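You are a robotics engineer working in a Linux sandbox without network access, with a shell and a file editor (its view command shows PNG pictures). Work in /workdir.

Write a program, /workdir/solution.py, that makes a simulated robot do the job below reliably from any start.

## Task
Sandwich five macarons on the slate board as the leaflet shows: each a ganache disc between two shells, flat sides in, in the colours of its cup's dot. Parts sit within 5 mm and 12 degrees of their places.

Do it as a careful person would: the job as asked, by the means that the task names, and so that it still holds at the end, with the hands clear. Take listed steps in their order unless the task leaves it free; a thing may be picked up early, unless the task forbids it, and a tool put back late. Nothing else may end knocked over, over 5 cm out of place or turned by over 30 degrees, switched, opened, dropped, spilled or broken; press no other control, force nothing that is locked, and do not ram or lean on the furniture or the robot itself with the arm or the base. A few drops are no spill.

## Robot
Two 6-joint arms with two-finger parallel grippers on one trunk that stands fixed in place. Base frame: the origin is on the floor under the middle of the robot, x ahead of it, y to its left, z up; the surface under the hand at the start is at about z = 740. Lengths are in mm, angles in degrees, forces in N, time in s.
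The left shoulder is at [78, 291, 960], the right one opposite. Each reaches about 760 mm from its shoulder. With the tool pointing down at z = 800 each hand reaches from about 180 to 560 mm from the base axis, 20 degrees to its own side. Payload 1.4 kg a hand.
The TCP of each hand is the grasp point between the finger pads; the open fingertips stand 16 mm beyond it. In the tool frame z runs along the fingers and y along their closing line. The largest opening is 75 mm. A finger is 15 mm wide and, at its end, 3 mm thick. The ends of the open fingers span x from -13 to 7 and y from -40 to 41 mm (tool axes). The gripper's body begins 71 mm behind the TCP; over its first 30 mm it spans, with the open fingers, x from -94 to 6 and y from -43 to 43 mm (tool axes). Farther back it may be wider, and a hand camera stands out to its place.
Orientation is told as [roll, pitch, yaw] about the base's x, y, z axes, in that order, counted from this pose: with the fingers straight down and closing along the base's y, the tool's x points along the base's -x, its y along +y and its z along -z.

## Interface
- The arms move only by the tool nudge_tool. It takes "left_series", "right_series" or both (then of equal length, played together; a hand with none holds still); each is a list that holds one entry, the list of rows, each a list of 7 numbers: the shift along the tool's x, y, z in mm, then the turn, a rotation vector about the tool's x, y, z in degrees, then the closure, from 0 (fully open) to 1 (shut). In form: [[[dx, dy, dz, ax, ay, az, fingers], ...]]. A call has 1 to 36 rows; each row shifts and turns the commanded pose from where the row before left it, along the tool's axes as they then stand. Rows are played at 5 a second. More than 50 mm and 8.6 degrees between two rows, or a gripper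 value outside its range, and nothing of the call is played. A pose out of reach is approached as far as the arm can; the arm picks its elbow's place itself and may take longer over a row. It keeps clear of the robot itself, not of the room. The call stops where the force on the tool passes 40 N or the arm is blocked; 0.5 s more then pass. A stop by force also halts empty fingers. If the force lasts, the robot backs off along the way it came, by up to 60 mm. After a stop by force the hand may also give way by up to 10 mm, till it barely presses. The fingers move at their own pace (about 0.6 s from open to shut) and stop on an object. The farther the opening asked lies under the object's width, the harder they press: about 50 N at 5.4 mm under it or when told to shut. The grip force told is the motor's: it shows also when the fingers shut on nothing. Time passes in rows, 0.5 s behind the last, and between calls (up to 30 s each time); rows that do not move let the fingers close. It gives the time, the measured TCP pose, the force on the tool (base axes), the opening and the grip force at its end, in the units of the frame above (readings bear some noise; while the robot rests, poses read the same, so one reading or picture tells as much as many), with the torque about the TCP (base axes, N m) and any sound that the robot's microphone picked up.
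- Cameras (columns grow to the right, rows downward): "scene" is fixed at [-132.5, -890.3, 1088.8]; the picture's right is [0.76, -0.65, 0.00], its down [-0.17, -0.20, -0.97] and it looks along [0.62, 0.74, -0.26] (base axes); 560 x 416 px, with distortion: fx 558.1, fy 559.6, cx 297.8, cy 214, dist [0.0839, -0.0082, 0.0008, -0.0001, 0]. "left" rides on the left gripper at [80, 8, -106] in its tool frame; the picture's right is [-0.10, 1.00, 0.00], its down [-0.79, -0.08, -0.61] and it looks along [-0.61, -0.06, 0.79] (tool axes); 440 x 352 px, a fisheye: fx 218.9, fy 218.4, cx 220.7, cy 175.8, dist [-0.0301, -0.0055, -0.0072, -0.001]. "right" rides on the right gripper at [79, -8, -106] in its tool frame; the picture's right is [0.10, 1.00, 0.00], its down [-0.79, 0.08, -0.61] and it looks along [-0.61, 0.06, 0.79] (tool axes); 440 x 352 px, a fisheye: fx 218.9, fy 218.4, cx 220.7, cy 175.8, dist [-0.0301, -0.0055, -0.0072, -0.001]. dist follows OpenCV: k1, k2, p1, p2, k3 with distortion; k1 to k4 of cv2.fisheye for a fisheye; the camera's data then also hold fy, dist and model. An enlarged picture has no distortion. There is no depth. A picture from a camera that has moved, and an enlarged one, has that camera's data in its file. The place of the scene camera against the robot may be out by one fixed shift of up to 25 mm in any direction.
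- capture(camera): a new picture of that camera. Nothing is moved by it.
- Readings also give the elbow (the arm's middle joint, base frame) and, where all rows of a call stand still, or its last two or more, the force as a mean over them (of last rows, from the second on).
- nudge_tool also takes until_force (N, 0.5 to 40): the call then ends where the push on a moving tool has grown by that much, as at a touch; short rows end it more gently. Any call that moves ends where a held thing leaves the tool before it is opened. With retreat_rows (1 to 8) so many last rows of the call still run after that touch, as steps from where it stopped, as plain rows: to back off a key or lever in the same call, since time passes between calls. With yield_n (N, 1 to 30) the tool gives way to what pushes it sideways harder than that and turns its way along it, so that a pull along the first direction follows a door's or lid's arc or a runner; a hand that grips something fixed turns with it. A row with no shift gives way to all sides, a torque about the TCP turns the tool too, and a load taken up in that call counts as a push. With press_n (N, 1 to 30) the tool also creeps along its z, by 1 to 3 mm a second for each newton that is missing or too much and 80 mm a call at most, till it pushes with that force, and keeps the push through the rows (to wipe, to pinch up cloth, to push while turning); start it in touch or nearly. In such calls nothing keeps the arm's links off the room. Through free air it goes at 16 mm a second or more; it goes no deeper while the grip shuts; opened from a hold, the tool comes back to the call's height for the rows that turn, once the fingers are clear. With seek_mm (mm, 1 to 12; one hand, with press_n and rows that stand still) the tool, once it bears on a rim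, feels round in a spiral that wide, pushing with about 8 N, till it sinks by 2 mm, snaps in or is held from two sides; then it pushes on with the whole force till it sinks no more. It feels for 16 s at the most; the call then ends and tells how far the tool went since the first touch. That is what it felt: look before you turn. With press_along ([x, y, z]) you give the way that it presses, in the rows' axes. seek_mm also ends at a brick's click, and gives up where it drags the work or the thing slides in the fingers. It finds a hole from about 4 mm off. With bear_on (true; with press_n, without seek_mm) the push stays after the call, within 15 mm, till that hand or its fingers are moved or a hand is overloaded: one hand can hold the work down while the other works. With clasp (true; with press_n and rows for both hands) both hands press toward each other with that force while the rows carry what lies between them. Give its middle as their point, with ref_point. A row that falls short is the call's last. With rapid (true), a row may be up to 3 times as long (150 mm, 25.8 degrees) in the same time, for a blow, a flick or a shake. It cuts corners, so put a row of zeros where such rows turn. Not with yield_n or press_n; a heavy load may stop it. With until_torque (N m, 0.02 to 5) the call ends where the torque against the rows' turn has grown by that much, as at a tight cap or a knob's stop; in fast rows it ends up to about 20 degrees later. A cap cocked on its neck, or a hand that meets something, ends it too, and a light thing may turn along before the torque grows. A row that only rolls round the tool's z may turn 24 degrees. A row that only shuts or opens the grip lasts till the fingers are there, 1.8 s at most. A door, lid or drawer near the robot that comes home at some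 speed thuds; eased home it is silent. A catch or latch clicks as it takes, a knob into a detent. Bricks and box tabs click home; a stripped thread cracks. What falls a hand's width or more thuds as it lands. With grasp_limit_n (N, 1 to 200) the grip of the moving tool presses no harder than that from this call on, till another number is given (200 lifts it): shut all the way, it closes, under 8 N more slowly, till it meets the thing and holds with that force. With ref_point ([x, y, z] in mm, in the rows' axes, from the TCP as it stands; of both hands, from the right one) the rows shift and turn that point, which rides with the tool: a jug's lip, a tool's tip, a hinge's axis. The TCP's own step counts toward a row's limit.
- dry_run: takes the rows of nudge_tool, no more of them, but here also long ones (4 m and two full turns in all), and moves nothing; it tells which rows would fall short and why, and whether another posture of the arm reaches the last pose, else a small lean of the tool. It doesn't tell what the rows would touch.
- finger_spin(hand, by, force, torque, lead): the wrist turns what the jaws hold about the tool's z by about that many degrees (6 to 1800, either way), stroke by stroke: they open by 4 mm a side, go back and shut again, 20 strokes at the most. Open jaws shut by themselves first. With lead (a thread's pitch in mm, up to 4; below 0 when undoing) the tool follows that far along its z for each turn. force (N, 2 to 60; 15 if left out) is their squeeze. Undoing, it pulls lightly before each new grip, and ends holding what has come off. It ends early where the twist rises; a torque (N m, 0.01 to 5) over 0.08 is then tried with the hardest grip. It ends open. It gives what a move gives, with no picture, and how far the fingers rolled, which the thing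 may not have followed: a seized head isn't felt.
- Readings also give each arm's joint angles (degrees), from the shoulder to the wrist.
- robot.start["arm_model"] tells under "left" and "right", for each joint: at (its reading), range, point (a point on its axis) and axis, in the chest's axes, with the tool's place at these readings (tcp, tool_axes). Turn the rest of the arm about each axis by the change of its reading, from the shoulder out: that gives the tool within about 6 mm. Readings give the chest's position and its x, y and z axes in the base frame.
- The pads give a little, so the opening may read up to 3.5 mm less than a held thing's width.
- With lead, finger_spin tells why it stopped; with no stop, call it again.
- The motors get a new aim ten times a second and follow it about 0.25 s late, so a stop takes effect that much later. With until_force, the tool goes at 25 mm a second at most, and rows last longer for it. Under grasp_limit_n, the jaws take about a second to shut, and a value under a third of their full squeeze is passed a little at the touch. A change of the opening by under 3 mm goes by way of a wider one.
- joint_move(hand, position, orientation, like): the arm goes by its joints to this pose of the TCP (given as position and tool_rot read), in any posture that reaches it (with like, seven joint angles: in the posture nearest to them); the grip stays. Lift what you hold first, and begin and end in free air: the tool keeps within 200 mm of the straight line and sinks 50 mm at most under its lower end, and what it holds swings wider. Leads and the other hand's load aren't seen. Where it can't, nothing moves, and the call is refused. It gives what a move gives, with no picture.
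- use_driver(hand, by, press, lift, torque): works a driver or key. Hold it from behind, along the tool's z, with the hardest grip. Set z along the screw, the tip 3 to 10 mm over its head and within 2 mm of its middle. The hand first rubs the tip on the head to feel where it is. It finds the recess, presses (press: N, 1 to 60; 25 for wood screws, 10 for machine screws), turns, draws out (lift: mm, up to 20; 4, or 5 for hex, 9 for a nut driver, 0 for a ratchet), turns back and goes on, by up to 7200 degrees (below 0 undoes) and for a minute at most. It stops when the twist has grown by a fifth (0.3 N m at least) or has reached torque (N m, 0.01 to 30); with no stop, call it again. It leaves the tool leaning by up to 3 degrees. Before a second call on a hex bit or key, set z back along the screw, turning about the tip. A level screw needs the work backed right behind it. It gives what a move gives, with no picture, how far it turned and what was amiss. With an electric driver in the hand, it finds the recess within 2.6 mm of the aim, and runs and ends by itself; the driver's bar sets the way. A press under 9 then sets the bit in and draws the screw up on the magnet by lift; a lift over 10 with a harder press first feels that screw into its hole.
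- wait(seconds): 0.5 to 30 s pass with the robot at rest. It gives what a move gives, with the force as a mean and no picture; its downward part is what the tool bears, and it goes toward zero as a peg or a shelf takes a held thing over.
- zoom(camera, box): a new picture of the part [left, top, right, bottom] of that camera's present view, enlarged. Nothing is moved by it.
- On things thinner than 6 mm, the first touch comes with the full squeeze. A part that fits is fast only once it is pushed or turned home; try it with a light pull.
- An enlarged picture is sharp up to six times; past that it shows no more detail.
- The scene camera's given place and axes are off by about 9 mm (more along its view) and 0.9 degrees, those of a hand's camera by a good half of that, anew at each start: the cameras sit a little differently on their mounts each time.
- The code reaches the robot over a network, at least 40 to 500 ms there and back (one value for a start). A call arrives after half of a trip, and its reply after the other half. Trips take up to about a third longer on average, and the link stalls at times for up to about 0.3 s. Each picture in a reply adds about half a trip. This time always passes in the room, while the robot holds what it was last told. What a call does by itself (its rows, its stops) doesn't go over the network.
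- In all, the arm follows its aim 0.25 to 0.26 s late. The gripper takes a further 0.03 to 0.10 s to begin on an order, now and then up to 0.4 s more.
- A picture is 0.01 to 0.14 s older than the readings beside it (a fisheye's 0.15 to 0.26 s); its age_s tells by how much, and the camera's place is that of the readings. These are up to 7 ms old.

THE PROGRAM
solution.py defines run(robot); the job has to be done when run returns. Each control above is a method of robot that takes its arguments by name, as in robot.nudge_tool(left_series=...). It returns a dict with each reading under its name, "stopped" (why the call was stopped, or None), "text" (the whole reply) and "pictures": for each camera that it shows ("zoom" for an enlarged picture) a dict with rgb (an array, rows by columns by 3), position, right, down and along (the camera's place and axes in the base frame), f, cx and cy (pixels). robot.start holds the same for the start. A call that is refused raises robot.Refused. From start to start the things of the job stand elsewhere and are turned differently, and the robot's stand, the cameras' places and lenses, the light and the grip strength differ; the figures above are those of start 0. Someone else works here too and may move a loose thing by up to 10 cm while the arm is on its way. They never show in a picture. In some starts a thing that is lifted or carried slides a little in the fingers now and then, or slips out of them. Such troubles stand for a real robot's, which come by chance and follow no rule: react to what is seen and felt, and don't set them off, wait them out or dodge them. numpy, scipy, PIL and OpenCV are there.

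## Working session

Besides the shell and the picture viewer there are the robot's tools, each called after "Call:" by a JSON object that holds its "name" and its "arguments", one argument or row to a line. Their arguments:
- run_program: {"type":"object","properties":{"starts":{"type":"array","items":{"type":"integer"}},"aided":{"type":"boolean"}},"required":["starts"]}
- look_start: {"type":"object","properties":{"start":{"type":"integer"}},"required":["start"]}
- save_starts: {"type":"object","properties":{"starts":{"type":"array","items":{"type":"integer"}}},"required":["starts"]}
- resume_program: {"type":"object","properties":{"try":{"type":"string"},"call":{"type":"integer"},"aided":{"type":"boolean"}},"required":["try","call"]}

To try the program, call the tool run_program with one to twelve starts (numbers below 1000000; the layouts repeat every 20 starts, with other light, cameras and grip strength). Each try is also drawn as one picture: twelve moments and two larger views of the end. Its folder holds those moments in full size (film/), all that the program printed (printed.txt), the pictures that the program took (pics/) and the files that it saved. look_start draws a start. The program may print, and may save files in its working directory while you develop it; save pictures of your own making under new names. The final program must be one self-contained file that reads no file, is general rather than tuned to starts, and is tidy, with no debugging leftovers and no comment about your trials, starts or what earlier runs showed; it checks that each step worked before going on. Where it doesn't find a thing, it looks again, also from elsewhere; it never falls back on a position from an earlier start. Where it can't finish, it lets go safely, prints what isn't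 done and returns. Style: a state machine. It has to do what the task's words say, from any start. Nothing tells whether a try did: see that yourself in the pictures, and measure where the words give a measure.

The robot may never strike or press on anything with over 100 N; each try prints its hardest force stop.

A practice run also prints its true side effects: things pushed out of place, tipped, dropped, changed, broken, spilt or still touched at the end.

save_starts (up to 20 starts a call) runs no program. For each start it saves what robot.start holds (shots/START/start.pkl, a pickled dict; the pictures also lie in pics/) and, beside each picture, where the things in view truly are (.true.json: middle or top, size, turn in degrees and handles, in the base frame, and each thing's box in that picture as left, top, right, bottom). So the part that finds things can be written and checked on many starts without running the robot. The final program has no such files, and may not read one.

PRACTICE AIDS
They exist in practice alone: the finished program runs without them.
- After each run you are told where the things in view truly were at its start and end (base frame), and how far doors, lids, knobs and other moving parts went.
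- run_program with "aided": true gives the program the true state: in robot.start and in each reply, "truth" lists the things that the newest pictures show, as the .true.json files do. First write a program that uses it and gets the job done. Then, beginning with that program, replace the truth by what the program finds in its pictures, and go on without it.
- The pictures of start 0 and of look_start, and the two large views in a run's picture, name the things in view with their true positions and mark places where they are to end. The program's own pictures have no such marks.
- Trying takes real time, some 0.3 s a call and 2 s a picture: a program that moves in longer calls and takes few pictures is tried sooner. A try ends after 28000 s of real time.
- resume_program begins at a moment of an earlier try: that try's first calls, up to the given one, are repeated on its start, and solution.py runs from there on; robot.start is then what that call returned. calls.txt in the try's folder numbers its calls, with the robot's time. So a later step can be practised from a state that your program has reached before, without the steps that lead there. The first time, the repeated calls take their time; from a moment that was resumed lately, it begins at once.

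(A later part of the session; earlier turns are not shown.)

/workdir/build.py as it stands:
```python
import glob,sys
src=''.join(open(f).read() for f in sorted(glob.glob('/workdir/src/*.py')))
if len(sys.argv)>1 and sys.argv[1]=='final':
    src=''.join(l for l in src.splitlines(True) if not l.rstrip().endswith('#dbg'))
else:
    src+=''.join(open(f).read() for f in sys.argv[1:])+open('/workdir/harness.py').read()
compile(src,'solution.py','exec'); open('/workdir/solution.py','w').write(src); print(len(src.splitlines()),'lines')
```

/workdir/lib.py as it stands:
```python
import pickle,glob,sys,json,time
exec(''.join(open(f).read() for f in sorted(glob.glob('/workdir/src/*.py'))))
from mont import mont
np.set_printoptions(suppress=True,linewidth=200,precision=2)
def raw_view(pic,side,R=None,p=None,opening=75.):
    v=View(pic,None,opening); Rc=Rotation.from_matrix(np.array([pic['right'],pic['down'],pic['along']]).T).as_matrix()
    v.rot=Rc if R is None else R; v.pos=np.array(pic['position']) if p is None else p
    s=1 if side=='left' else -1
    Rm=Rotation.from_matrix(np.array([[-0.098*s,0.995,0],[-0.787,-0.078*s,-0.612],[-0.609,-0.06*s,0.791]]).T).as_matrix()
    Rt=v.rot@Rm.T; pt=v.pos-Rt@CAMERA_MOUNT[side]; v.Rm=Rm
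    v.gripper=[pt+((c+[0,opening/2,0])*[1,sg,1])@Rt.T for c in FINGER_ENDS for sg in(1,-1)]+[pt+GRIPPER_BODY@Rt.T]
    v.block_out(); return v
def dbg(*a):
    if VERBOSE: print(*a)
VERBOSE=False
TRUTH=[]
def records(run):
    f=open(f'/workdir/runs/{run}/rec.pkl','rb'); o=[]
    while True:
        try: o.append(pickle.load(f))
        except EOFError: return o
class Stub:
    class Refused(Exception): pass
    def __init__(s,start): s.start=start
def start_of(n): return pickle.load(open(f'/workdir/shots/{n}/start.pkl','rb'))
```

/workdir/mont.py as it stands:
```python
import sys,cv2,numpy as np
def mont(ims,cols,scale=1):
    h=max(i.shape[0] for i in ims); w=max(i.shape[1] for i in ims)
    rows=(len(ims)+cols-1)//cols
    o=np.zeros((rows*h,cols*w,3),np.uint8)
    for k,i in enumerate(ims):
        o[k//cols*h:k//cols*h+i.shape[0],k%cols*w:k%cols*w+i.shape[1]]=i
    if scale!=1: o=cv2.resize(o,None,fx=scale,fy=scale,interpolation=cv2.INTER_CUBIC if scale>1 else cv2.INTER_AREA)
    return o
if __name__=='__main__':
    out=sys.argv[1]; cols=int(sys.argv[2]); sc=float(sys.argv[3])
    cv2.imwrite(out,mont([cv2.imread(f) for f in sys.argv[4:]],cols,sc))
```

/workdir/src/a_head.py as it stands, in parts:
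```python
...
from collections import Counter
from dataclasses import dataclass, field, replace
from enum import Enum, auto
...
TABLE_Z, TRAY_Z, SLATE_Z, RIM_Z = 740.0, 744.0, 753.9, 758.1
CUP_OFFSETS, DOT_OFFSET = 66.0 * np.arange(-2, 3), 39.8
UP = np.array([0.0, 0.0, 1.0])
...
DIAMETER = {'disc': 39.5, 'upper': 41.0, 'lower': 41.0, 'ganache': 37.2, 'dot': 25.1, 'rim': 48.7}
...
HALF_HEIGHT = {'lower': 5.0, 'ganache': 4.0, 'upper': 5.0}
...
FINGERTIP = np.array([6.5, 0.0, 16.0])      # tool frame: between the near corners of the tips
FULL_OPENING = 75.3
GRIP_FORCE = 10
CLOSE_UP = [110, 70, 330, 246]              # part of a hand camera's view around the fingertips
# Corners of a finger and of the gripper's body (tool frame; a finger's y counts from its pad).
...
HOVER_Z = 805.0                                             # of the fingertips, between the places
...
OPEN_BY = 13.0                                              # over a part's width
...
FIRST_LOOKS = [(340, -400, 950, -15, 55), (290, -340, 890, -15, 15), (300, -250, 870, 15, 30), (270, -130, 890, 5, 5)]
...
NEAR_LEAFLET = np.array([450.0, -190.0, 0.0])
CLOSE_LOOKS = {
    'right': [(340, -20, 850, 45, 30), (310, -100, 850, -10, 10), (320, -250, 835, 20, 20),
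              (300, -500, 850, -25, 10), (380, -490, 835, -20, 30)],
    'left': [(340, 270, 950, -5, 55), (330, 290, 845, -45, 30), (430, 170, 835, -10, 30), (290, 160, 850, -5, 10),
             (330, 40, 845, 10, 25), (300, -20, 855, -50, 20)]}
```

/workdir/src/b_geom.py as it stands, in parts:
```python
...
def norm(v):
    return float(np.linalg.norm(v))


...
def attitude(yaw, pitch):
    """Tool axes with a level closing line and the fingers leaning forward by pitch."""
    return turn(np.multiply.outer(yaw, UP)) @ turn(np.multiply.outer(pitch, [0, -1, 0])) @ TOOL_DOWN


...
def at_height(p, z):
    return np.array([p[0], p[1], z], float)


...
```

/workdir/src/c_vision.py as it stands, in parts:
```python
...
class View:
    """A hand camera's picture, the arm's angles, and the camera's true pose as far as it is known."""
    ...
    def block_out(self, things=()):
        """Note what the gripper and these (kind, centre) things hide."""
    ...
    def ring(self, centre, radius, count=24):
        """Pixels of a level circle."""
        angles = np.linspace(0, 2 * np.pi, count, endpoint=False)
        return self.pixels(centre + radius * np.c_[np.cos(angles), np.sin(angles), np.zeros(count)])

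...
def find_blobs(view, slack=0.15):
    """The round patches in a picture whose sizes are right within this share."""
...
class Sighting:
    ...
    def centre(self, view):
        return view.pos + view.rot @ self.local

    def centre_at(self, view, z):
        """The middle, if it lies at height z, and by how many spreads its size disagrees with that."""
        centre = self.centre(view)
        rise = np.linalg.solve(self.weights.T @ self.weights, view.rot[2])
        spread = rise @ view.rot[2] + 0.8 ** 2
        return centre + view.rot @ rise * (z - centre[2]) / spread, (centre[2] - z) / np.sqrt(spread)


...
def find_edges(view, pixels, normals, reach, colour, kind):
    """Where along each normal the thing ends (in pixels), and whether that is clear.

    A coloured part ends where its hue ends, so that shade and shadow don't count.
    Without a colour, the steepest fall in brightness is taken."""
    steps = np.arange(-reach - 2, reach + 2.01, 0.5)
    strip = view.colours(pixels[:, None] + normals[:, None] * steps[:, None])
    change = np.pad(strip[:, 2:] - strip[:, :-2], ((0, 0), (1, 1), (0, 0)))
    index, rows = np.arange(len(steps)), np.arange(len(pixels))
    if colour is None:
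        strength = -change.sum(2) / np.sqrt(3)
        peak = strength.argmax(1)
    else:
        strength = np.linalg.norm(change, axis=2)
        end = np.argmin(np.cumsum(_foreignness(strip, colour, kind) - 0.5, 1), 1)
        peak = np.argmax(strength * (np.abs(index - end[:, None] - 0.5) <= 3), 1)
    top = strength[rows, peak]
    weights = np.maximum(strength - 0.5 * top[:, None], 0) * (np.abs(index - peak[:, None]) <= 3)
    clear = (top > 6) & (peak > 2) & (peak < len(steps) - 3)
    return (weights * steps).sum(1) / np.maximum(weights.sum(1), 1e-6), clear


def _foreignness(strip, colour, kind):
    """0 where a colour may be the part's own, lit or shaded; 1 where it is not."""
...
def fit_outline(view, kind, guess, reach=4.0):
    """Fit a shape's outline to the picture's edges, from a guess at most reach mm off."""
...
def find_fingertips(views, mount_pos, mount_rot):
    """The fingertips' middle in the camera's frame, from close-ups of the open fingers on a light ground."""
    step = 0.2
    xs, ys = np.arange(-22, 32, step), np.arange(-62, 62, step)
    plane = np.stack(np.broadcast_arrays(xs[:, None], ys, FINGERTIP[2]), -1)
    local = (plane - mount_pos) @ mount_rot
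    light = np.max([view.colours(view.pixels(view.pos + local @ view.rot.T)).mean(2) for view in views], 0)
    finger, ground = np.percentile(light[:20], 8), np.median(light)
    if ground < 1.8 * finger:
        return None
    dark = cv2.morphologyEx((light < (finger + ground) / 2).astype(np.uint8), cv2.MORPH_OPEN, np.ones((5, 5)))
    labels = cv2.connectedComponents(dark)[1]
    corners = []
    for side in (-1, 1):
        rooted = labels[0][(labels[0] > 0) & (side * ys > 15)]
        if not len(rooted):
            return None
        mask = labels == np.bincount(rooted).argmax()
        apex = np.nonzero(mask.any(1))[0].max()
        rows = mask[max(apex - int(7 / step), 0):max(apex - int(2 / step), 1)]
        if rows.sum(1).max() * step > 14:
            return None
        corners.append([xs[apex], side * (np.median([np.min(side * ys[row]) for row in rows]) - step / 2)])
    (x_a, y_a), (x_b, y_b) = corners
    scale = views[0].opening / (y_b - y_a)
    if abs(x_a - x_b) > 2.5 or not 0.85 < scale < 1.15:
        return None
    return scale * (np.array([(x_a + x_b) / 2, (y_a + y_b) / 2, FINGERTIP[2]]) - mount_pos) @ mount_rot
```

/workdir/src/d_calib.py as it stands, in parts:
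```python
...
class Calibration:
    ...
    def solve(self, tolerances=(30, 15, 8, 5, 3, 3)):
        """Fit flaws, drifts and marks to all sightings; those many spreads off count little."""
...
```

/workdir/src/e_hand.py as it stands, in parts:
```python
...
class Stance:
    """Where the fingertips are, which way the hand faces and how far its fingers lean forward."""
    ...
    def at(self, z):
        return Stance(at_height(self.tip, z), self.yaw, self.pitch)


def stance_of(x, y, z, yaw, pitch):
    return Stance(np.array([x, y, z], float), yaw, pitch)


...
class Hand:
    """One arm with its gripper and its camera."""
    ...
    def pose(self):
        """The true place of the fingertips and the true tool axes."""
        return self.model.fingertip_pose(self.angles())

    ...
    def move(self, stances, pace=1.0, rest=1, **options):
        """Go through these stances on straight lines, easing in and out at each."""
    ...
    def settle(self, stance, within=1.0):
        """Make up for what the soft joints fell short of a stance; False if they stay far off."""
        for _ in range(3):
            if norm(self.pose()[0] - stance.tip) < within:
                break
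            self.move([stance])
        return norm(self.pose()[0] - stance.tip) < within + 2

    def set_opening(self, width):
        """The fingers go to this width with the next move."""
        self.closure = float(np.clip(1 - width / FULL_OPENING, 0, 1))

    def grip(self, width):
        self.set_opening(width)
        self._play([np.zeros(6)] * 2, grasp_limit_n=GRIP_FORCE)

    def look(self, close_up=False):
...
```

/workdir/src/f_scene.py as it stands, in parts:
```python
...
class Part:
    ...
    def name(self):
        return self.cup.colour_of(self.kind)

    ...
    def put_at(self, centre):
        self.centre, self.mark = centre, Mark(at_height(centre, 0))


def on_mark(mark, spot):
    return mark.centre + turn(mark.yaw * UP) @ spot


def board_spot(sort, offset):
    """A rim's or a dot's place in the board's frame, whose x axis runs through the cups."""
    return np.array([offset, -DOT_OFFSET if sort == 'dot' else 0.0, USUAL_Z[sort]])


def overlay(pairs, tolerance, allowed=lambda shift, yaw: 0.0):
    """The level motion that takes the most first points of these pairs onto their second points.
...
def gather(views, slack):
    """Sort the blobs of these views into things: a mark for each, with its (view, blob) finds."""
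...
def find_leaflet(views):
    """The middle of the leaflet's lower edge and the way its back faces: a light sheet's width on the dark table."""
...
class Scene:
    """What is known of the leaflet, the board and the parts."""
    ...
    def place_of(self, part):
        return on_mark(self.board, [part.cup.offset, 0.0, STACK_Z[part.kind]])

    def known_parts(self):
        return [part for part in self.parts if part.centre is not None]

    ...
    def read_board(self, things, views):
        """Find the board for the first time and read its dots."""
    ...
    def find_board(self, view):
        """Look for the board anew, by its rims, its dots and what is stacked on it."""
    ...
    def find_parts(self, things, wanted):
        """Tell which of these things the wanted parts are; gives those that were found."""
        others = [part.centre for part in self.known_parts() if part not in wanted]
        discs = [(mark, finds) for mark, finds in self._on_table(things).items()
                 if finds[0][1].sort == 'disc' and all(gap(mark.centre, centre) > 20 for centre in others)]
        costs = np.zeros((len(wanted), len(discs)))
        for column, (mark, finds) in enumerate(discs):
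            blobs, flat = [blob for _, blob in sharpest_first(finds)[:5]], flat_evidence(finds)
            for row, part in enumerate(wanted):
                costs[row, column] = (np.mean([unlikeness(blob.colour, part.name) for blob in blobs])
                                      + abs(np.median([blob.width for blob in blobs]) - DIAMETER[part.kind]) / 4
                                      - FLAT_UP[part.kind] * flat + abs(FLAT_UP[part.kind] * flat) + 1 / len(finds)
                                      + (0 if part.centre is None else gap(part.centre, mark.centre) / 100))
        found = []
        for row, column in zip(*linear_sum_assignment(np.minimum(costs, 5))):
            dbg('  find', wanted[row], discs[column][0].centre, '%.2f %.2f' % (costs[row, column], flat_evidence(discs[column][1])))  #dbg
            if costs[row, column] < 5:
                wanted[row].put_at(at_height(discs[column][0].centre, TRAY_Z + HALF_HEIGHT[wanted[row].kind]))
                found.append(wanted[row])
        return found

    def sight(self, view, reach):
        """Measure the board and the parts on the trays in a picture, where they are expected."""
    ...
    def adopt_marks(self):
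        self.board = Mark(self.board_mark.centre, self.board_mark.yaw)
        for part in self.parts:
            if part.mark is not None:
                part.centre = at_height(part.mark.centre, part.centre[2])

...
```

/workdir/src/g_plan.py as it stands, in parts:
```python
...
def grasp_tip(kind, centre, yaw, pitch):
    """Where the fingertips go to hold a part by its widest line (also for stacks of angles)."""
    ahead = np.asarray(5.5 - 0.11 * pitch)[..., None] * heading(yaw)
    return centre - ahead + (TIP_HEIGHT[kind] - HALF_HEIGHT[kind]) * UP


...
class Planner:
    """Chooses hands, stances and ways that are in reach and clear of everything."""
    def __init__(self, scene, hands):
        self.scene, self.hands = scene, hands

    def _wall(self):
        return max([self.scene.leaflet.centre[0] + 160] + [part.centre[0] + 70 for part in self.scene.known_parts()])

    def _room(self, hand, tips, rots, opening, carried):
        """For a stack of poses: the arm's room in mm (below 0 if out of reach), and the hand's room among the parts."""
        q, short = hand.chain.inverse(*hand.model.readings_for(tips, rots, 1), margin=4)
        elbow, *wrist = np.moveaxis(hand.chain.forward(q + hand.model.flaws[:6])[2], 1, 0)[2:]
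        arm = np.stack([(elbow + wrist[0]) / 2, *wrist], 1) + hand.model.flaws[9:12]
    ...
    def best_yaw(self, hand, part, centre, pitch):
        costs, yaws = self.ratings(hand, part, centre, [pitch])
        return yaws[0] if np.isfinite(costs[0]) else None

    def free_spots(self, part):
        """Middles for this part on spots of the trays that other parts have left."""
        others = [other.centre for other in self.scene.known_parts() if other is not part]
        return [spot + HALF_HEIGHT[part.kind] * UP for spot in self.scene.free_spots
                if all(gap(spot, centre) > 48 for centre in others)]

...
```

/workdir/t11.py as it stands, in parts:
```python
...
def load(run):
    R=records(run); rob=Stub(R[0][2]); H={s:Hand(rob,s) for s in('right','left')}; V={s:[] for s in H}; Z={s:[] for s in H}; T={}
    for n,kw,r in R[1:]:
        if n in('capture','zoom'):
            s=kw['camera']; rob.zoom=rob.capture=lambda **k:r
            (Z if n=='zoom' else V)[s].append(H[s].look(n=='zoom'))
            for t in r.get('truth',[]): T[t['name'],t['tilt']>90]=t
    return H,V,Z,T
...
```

```bash
cd /workdir && cat > t13.py <<'EOF'
from t11 import *
import lib
ims=[]
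for run in sys.argv[1:]:
    H,V,Z,T=load(run); t0=time.time(); print(run); lib.VERBOSE=False
    for s,h in H.items():
        h.model.survey=V[s]+Z[s]
        h.model.fingertips=find_fingertips(Z[s],h.model.mount_pos,h.model.mount_rot)[None]
    views=H['right'].model.survey+H['left'].model.survey
    for slack in(.3,.2,.15):
        for v in views: v.block_out()
        things=gather(views,slack)
        for h in H.values(): h.model.solve()
    print(sorted((f[0][1].sort,m.centre[1].round(),m.centre[0].round(),len(f)) for m,f in things.items() if f[0][1].sort!='disc').__repr__().replace('np.float64',''))
    pairs = [(board_spot(finds[0][1].sort, offset), mark.centre) for offset in CUP_OFFSETS for mark, finds in things.items() if finds[0][1].sort != 'disc']
    board,fits=overlay(pairs,8); print(board,fits,H['right'].model.flaws,H['left'].model.flaws)
    for v in V['right'][3:5]:
        im=v.rgb[...,::-1].astype(np.uint8).copy()
        for o in CUP_OFFSETS:
            d=on_mark(board,board_spot('dot',o)); s=fit_outline(v,'dot',d,6); print(None if s is None else (round(s.share,2),round(s.agreement,2),s.centre_at(v,d[2])[0]-d,s.centre_at(v,d[2])[1].round(1)))
        for b in find_blobs(v): cv2.polylines(im,[v.ring(b.centre,b.width/2).astype(np.int32)],True,dict(disc=(0,0,255),dot=(255,0,255),rim=(0,255,0))[b.sort])
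        ims.append(im[:220])
cv2.imwrite('v/a.png',mont(ims,2,2))
EOF
python3 t13.py 008_start{3,8}
```

```text
008_start3
[('dot', (-319.0), (453.0), 7), ('dot', (-253.0), (459.0), 6), ('dot', (-187.0), (466.0), 2), ('dot', (-123.0), (472.0), 2), ('dot', (-59.0), (476.0), 1), ('rim', (-315.0), (414.0), 5), ('rim', (-249.0), (419.0), 7), ('rim', (-183.0), (426.0), 1), ('rim', (-120.0), (431.0), 8), ('rim', (-54.0), (438.0), 3)]
Mark(centre=array([ 425.47, -184.55,    0.  ]), yaw=84.67962976608513, anchor=None) [ 0  2 11 13 27 28 34 36 45 49] [ 0.11 -1.74  0.5  -3.17 -0.05  0.42  0.08  0.08  0.52 -0.07  0.09  1.85 -1.3   0.01  0.1  -0.31 -0.32  1.9   4.32  1.79] [ -1.23   0.12   1.76  -0.31  -0.83   1.71   0.08   0.07   0.43  10.59 -15.34   1.64  -0.39  -1.1    0.14  -0.1   -0.12   6.27   4.5   -9.28]
(np.float64(0.27), np.float64(1.0), array([0.6 , 0.74, 0.  ]), np.float64(0.0))
(np.float64(0.82), np.float64(0.82), array([ 0.64,  0.99, -0.01]), np.float64(-0.1))
(np.float64(0.62), np.float64(0.62), array([-0.25,  0.52, -0.01]), np.float64(-0.2))
None
(np.float64(0.86), np.float64(0.86), array([-0.96, -2.04, -0.01]), np.float64(-0.2))
(np.float64(0.77), np.float64(0.77), array([ 1.9 ,  1.75, -0.01]), np.float64(-0.1))
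(np.float64(0.75), np.float64(0.75), array([ 1.19,  1.66, -0.02]), np.float64(-0.2))
(np.float64(0.66), np.float64(0.66), array([ 0.35,  1.01, -0.07]), np.float64(-0.9))
(np.float64(0.32), np.float64(0.32), array([-7.24,  2.98, -0.01]), np.float64(-0.1))
(np.float64(0.79), np.float64(0.79), array([-1.54, -2.38, -0.02]), np.float64(-0.3))
008_start8
[('dot', (-284.0), (340.0), 6), ('dot', (-220.0), (318.0), 5), ('dot', (-157.0), (296.0), 7), ('dot', (-94.0), (275.0), 6), ('dot', (-31.0), (254.0), 8), ('rim', (-271.0), (379.0), 8), ('rim', (-207.0), (357.0), 6), ('rim', (-144.0), (335.0), 7), ('rim', (-81.0), (314.0), 8), ('rim', (-18.0), (292.0), 8)]
Mark(centre=array([ 334.81, -144.33,    0.  ]), yaw=-71.17961853355752, anchor=None) [ 4  9 15 18 23 26 32 37 40 41] [ 0.12 -2.73  1.33 -2.83  0.73  1.5   0.06  0.09  0.72 -0.1  -0.03 -1.32 -0.97 -1.34  0.74 -0.3  -0.1  -1.55  3.18  7.82] [-0.11 -0.52  0.55  0.83  0.71  0.06  0.04  0.07  0.45 15.29  0.82  2.02  0.45 -0.51  0.51  0.39  0.05 -2.87  0.63  6.11]
(np.float64(1.0), np.float64(1.0), array([-2.06, -0.57,  0.08]), np.float64(1.1))
(np.float64(1.0), np.float64(1.0), array([-1.77,  0.02,  0.12]), np.float64(1.6))
(np.float64(1.0), np.float64(1.0), array([-1.33,  0.05,  0.09]), np.float64(1.1))
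(np.float64(0.29), np.float64(0.29), array([ 4.74,  2.58, -0.01]), np.float64(-0.3))
(np.float64(1.0), np.float64(1.0), array([ 0.06, -1.29,  0.14]), np.float64(1.8))
(np.float64(1.0), np.float64(1.0), array([-3.03, -2.4 ,  0.09]), np.float64(0.9))
(np.float64(1.0), np.float64(1.0), array([-2.6 , -1.05,  0.19]), np.float64(1.6))
(np.float64(1.0), np.float64(1.0), array([-1.82, -0.28,  0.12]), np.float64(1.0))
(np.float64(0.21), np.float64(0.21), array([ 4.65,  2.46, -0.01]), np.float64(-0.2))
(np.float64(1.0), np.float64(1.0), array([ 0.14, -0.92,  0.23]), np.float64(1.9))
```

View /workdir/v/a.png

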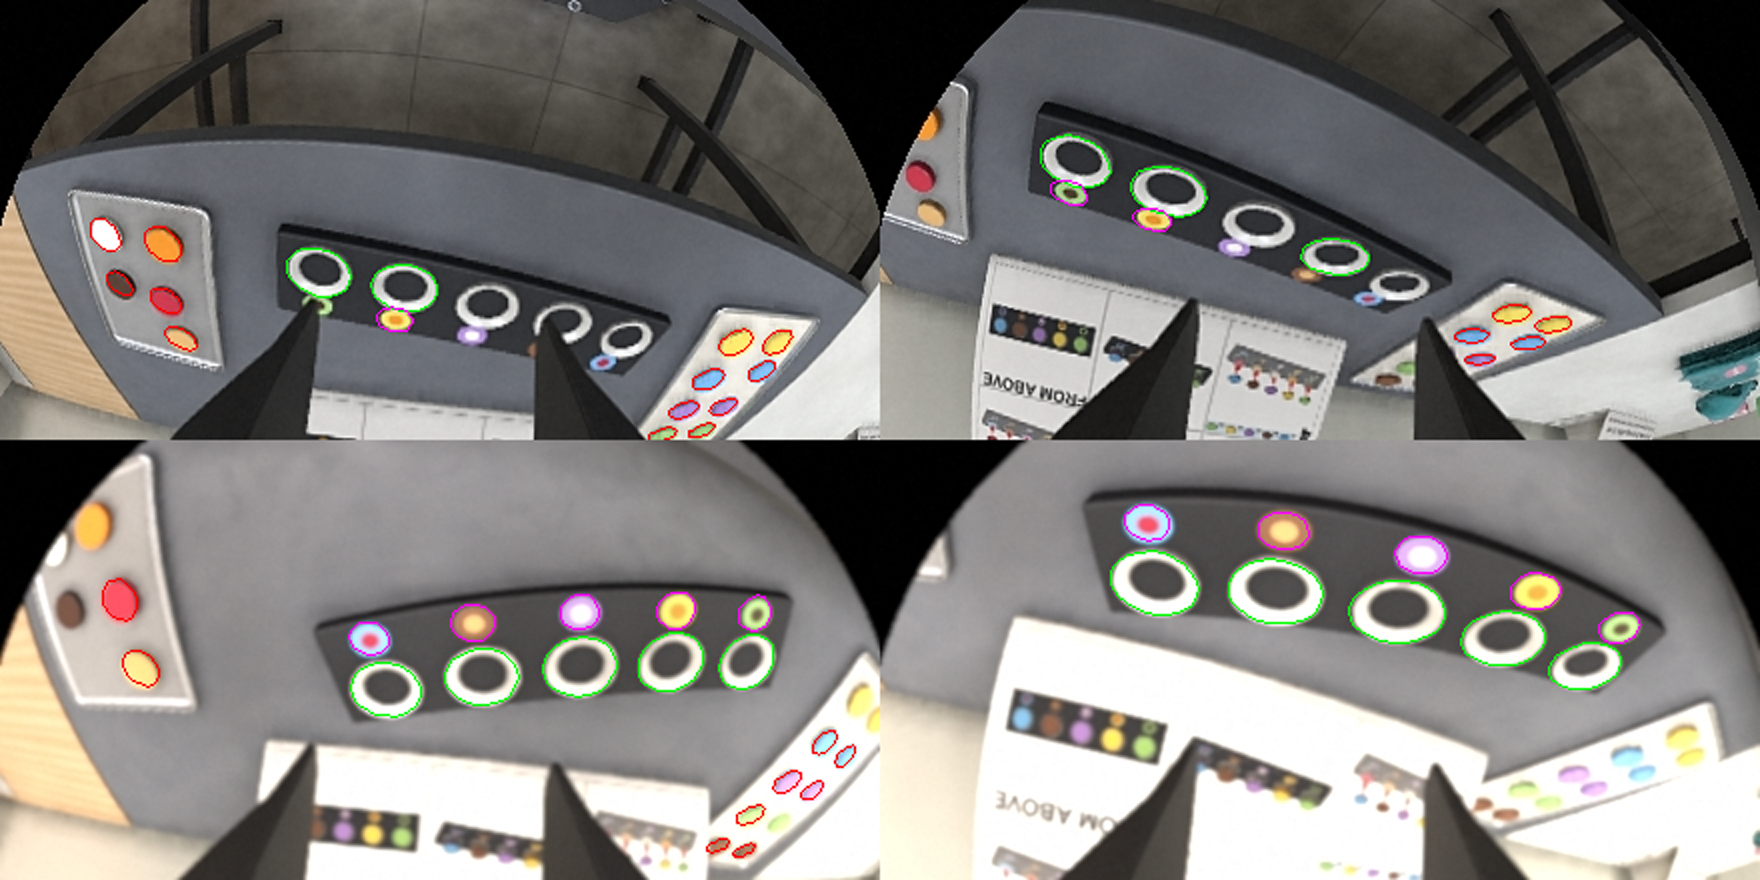

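```bash
cd /workdir && python3 - <<'EOF'
s=open('src/c_vision.py').read()
s=s.replace('''        strength = -change.sum(2) / np.sqrt(3)
        peak = strength.argmax(1)
    else:
        strength = np.linalg.norm(change, axis=2)
        end = np.argmin(np.cumsum(_foreignness(strip, colour, kind) - 0.5, 1), 1)
        peak = np.argmax(strength * (np.abs(index - end[:, None] - 0.5) <= 3), 1)
''','''        strength = -change.sum(2) / np.sqrt(3)
        end = np.argmax(strength / (strip.sum(2) + 10) ** 2, 1) - 1.5
    else:
        strength = np.linalg.norm(change, axis=2)
        end = np.argmin(np.cumsum(_foreignness(strip, colour, kind) - 0.5, 1), 1) + 0.5
    peak = np.argmax(strength * (np.abs(index - end[:, None]) <= 3), 1)
''').replace("Without a colour, the steepest fall in brightness is taken.","Without a colour, the steepest fall into the dark is taken.")
open('src/c_vision.py','w').write(s)
s=open('src/g_plan.py').read()
s=s.replace('''        self.scene, self.hands = scene, hands

    def _wall(self):
        return max([self.scene.leaflet.centre[0] + 160] + [part.centre[0] + 70 for part in self.scene.known_parts()])
''','''        self.scene, self.hands = scene, hands
        self.free_up_to = 0.0

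    def _wall(self):
        """The wall stands somewhere behind the leaflet and behind every place where a part has lain."""
        self.free_up_to = max(self.free_up_to, self.scene.leaflet.centre[0] + 160,
                              *(part.centre[0] + 75 for part in self.scene.known_parts()))
        return self.free_up_to
''')
open('src/g_plan.py','w').write(s)
EOF
python3 t12.py 008_start{3,8,6}
cat > src/h_job.py <<'EOF'


# ------------------------------------------------------------- state machine

class State(Enum):
    SURVEY = auto()
    CHOOSE = auto()
    APPROACH = auto()
    GRASP = auto()
    CARRY = auto()
    AIM = auto()
    SET_DOWN = auto()
    CHECK = auto()
    SEARCH = auto()
    INSPECT = auto()
    WIND_UP = auto()
    DONE = auto()


class Job:
    """Each state is a method that does one step, checks it and names the next state."""

    def __init__(self, robot):
        self.right, self.left = Hand(robot, 'right'), Hand(robot, 'left')
        self.scene = Scene()
        self.planner = Planner(self.scene, [self.right, self.left])
        self.hand = None            # the one that is away from its parking place
        self.transfer = None
        self.yaw = 0.0
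        self.grip = None            # the held part's middle from the fingertips, in tool axes
        self.tries = Counter()
        self.given_up = {}          # cup: why

    def run(self):
        state = State.SURVEY
        while state is not State.DONE:
            dbg('==', state.name, self.transfer and str(self.transfer.part))  #dbg
            state = getattr(self, state.name.lower())()

    # -- helpers

    @property
    def part(self):
        return self.transfer.part

    def too_often(self, what, limit):
        """Counts a try at something and tells whether it was one too many."""
        self.tries[what] += 1
        return self.tries[what] > limit

    def travel(self, goal):
        route = self.planner.route(self.hand, goal, self.transfer and self.part)
        return route is not None and self.hand.move(route)

    def take_turn(self, hand):
        """Park the other hand before this one works."""
        if self.hand not in (None, hand):
            if self.scene.parts:
                self.travel(self.hand.park)
            else:
                self.hand.move([self.hand.park])
        self.hand = hand

    def rise(self):
        return self.hand.move([self.hand.stance().at(HOVER_Z)], pace=0.5)

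    def holds_part(self):
        return self.hand.closure == 1 and -6 < self.hand.opening - DIAMETER[self.part.kind] < 3

    def goal(self):
        return self.scene.place_of(self.part) if self.transfer.spot is None else self.transfer.spot

    def grasp_stance(self):
        pitch = self.transfer.pitch
        return Stance(grasp_tip(self.part.kind, self.part.centre, self.yaw, pitch), self.yaw, pitch)

    def release_stance(self, above):
        pitch = self.transfer.pitch
        return Stance(self.goal() + above * UP - attitude(self.yaw, pitch) @ self.grip, self.yaw, pitch)

    def observe(self, close_up=True):
        view = self.hand.look(close_up)
        if self.grip is not None:
            tip, rot = self.hand.pose()
            self.part.centre = tip + rot @ self.grip
        return view, *self.scene.observe(self.hand, view)

    def measure_grip(self, view):
        """See where the part really sits in the fingers."""
        tip, rot = self.hand.pose()
        expected = tip + rot @ self.grip
        view.block_out()
        sighting = fit_outline(view, self.part.kind, expected, 6)
        if sighting is None or sighting.share < 0.35 or sighting.agreement < 0.6:
            dbg('  held: not seen', sighting and (sighting.share, sighting.agreement))  #dbg
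            return False
        miss = sighting.centre(view) - expected
        dbg('  held', self.grip, 'miss', rot.T @ miss, 'world', miss, '%.2f %.2f' % (sighting.share, sighting.agreement))  #dbg
        return True

    # -- states

    def survey(self):
        """Look round with both hands, calibrate them, and find the leaflet, the board and the parts."""
        if self.too_often('survey', 3):
            return State.WIND_UP
        scene, hands = self.scene, (self.right, self.left)
        elsewhere = (self.tries['survey'] - 1) * np.array([-15.0, 25.0, 15.0])
        scene.cups, scene.parts = [], []
        self.take_turn(self.left)
        self.look_round(self.right, FIRST_LOOKS, elsewhere)
        self.register((0.3, 0.2))
        scene.leaflet = find_leaflet(self.right.model.survey)
        if scene.leaflet is None:
            return State.SURVEY
        for hand in hands:
            self.look_round(hand, CLOSE_LOOKS[hand.side], elsewhere + (scene.leaflet.centre - NEAR_LEAFLET) * [1, 0.6, 0])
        things = self.register((0.3, 0.2, 0.15))
        views = self.right.model.survey + self.left.model.survey
        if any(hand.model.fingertips is None for hand in hands) or not scene.read_board(things, views):
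            return State.SURVEY
        if len(scene.find_parts(things, scene.parts)) < len(scene.parts) and self.tries['survey'] < 2:
            return State.SURVEY
        for reach in (7, 4, 3):
            for view in views:
                scene.sight(view, reach)
            for hand in hands:
                hand.model.solve((10, 5, 3, 3))
            scene.adopt_marks()
        scene.leaflet = find_leaflet(self.right.model.survey) or scene.leaflet
        dbg([(c.shell, c.ganache) for c in scene.cups], scene.board, [h.model.flaws for h in hands])  #dbg
        return State.CHOOSE

    def look_round(self, hand, stances, shift):
        self.take_turn(hand)
        model = hand.model
        for numbers in stances:
            stance = stance_of(*numbers)
            hand.move([replace(stance, tip=stance.tip + shift)], rest=2)
            model.survey.append(hand.look())
            if stance.pitch >= 25:
                model.survey.append(hand.look(close_up=True))
        close_ups = [view for view in model.survey if view.fisheye is None]
        model.fingertips = find_fingertips(close_ups, model.mount_pos, model.mount_rot)

    def register(self, slacks):
        """Calibrate both hands roughly from the round things in their pictures; gives those things."""
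        views = self.right.model.survey + self.left.model.survey
        for slack in slacks:
            for view in views:
                view.block_out()
            things = gather(views, slack)
            self.right.model.solve()
            self.left.model.solve()
        return things

    def choose(self):
        """Take the lowest layer that isn't complete, and in it the part that is easiest to bring."""
        waiting = [part for part in self.scene.parts if not part.placed and part.cup not in self.given_up]
        if not waiting:
            return State.INSPECT
        layer = [part for part in waiting if part.kind == waiting[0].kind]
        transfers = [self.planner.transfer(part) for part in layer if part.centre is not None]
        transfers = [transfer for transfer in transfers if transfer is not None]
        if not transfers:
            self.given_up[layer[0].cup] = f'the {layer[0]} was not found or is out of reach'
            return State.CHOOSE
        transfer = min(transfers, key=lambda t: t.cost + (t.hand is not self.hand))
        dbg('  plan', transfer.part, transfer.hand.side, transfer.pitch, transfer.spot, transfer.cost)  #dbg
        if self.too_often(transfer.part, 8):
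            self.given_up[transfer.part.cup] = f'the {transfer.part} could not be brought to its place'
            return State.CHOOSE
        self.take_turn(transfer.hand)
        self.transfer = transfer
        return State.APPROACH

    def approach(self):
        """Bring the open fingers just over the part, looking at it on the way down."""
        hand, part, planned = self.hand, self.part, self.part.centre
        self.yaw = self.planner.best_yaw(hand, part, part.centre, self.transfer.pitch)
        hand.set_opening(DIAMETER[part.kind] + OPEN_BY)
        if self.yaw is None or not self.travel(self.grasp_stance().at(HOVER_Z)):
            return State.CHOOSE
        if part not in self.observe()[1]:
            return State.SEARCH
        over = self.grasp_stance().at(part.centre[2] + HALF_HEIGHT[part.kind] + 4)
        if not (hand.move([over], pace=0.4) and hand.settle(over, 2)) or part not in self.observe()[1]:
            self.rise()
            return State.SEARCH
        return State.GRASP

    def grasp(self):
        """Go down round the part, shut gently and lift it."""
        hand, part, stance = self.hand, self.part, self.grasp_stance()
        hand.settle(stance.at(hand.pose()[0][2]), 0.8)
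        hand.move([stance], pace=0.15, until_force=TOUCH_FORCE)
        if not hand.settle(stance, 0.8):
            self.rise()
            return State.CHOOSE
        hand.grip(0)
        if not self.holds_part():
            hand.grip(DIAMETER[part.kind] + OPEN_BY)
            self.rise()
            return State.SEARCH
        tip, rot = hand.pose()
        self.grip = (part.centre - tip) @ rot * [1, 0, 1]
        self.scene.free_spots.append(at_height(part.centre, TRAY_Z))
        part.mark = None
        self.rise()
        return State.CARRY

    def carry(self):
        """Bring the part over its goal."""
        self.yaw = self.planner.best_yaw(self.hand, self.part, self.goal(), self.transfer.pitch)
        if self.holds_part():
            self.travel(self.release_stance(0).at(HOVER_Z))
        if not self.holds_part():
            self.grip = None
            return State.SEARCH
        return State.AIM

    def aim(self):
        """See the goal and the part in the fingers, from high up and from just over it."""
        view, _, board_seen = self.observe()
        self.measure_grip(view)
        if self.transfer.spot is None and not board_seen:
            if self.too_often('board', 4) or not self.scene.find_board(self.hand.look()):
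                return State.WIND_UP
            return State.CARRY
        over = self.release_stance(10)
        self.hand.move([over], pace=0.4)
        self.hand.settle(over, 2)
        view, _, board_seen = self.observe()
        self.measure_grip(view)
        return State.SET_DOWN

    def set_down(self):
        """Lower the part till it rests, open and lift the empty fingers."""
        hand, part = self.hand, self.part
        hand.settle(self.release_stance(0).at(hand.pose()[0][2]), 0.8)
        hand.move([self.release_stance(3)], pace=0.15, until_force=TOUCH_FORCE)
        hand.settle(self.release_stance(2), 0.8)
        hand.move([self.release_stance(-1.5)], until_force=TOUCH_FORCE)
        hand.look(True)  #dbg
        hand.grip(DIAMETER[part.kind] + 9)
        self.grip = None
        if self.transfer.spot is None:
            part.centre = self.goal()
            part.cup.stack.append(part)
        else:
            part.put_at(self.goal())
        self.rise()
        return State.CHECK

    def check(self):
        """See that the part lies where it should."""
        view, seen, board_seen = self.observe()
        s = fit_outline(view, self.part.kind, self.part.centre, 6)  #dbg
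        dbg('  check', board_seen, s and (s.centre(view) - self.goal(), s.centre_at(view, self.goal()[2])[0] - self.goal(), s.share, s.agreement))  #dbg
        return State.CHOOSE

    def search(self):
        """Look for a part that isn't where it was thought to be."""
        if self.too_often('search', 6):
            return State.WIND_UP
        self.hand.set_opening(FULL_OPENING)
        self.hand.move([self.hand.stance().at(HOVER_Z + 30)])
        view, seen, _ = self.observe(close_up=False)
        if self.part not in seen:
            self.part.centre = self.part.mark = None
            view.block_out([(part.kind, part.centre) for part in self.scene.known_parts()])
            self.scene.find_parts(gather([View.__new__(View).like(view)], 0.15), [self.part])
        return State.CHOOSE

    def inspect(self):
        return State.WIND_UP

    def wind_up(self):
        """Park, and tell what isn't done."""
        self.take_turn(None)
        for cup, why in self.given_up.items():
            print(f'Not done: the {cup.shell} macaron; {why}.')
        return State.DONE


def run(robot):
    Job(robot).run()
EOF
python3 - <<'EOF'
s=open('/workdir/src/h_job.py').read()
s=s.replace("gather([View.__new__(View).like(view)], 0.15)","gather([copy(view)], 0.15)")
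open('/workdir/src/h_job.py','w').write(s)
s=open('/workdir/src/a_head.py').read()
s=s.replace("from dataclasses","from copy import copy\nfrom dataclasses").replace("GRIP_FORCE = 10\n","GRIP_FORCE, TOUCH_FORCE = 10, 12\n")
open('/workdir/src/a_head.py','w').write(s)
s=open('/workdir/src/c_vision.py').read()
s=s.replace("    return scale * (np.array([(x_a + x_b) / 2, (y_a + y_b) / 2, FINGERTIP[2]]) - mount_pos) @ mount_rot","    return scale * (np.array([[(x_a + x_b) / 2, (y_a + y_b) / 2, FINGERTIP[2]]]) - mount_pos) @ mount_rot")
open('/workdir/src/c_vision.py','w').write(s)
EOF
sed -i 's/h.model.mount_rot)\[None\]/h.model.mount_rot)/' t12.py; python3 build.py
```

```text
008_start3
True [('green', 'chocolate'), ('yellow', 'mango'), ('purple', 'vanilla'), ('brown', 'caramel'), ('blue', 'raspberry')]
15 [6, 11, 10, 19, 14, 11, 20, 0, 5, 13, 10, 13, 4, 12, 15, 14, 7, 13, 10] [0.4 0.8 0.5 2.5 0.6 0.4 0.4 2.5 1.  2.5 0.2 0.2 0.8 0.1 1.4] [0.05 0.05 0.1  0.12 0.28 0.12] 15
yelR15(0.0) bluL15(0.0) purL15(2.5)* purR15(0.0) greL25(3.9)* greR15(0.0) broL35(6.8) choR15(0.0) manR15(0.0) vanR15(0.0) carR15(0.0) rasR15(0.0) bluL15(0.0) yelR20(1.0) purL15(2.5)* purR15(0.0) greL20(2.8)* greR15(0.0) broL30(3.8) 26
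008_start8
True [('green', 'chocolate'), ('yellow', 'mango'), ('purple', 'vanilla'), ('brown', 'caramel'), ('blue', 'raspberry')]
15 [0, 5, 8, 15, 12, 14, 18, 0, 5, 11, 6, 16, 12, 13, 11, 21, 2, 8, 8] [ 0.6  1.1  1.   1.3  1.6  2.6  3.1 11.6  0.7  2.3  1.   1.6  0.8  1.3  1. ] [0.06 0.08 0.12 0.18 0.26 0.2 ] 17
yelR15(0.0) purL15(0.0) bluR15(0.0) greL15(0.6) broL25(5.4) choR15(0.0) carR15(0.0) rasR15(0.0) vanR15(0.4) manR10(3.4) greL15(0.0) purL15(0.0) yelL15(0.5) broL25(1.9) bluL15(2.5)* bluR15(0.0) 16
008_start6
True [('green', 'chocolate'), ('yellow', 'mango'), ('purple', 'vanilla'), ('brown', 'caramel'), ('blue', 'raspberry')]
15 [5, 8, 7, 20, 14, 14, 19, 1, 5, 13, 8, 17, 9, 16, 15, 22, 4, 14, 10] [1.1 0.8 0.6 2.3 0.7 1.5 1.1 2.2 2.7 1.5 0.9 1.1 1.  1.9 0.8] [0.06 0.06 0.11 0.2  0.37 0.13] 17
yelR15(0.1) bluL15(0.5) purL15(0.5) broL25(2.0) greL15(2.8)* greR15(0.0) choR15(0.0) manR15(0.1) vanR15(0.1) rasR15(0.4) carR15(0.5) purL15(0.0) yelR15(0.1) bluL15(0.2) broL25(1.6) greL15(2.5)* greR15(0.0) 13
1524 lines
```

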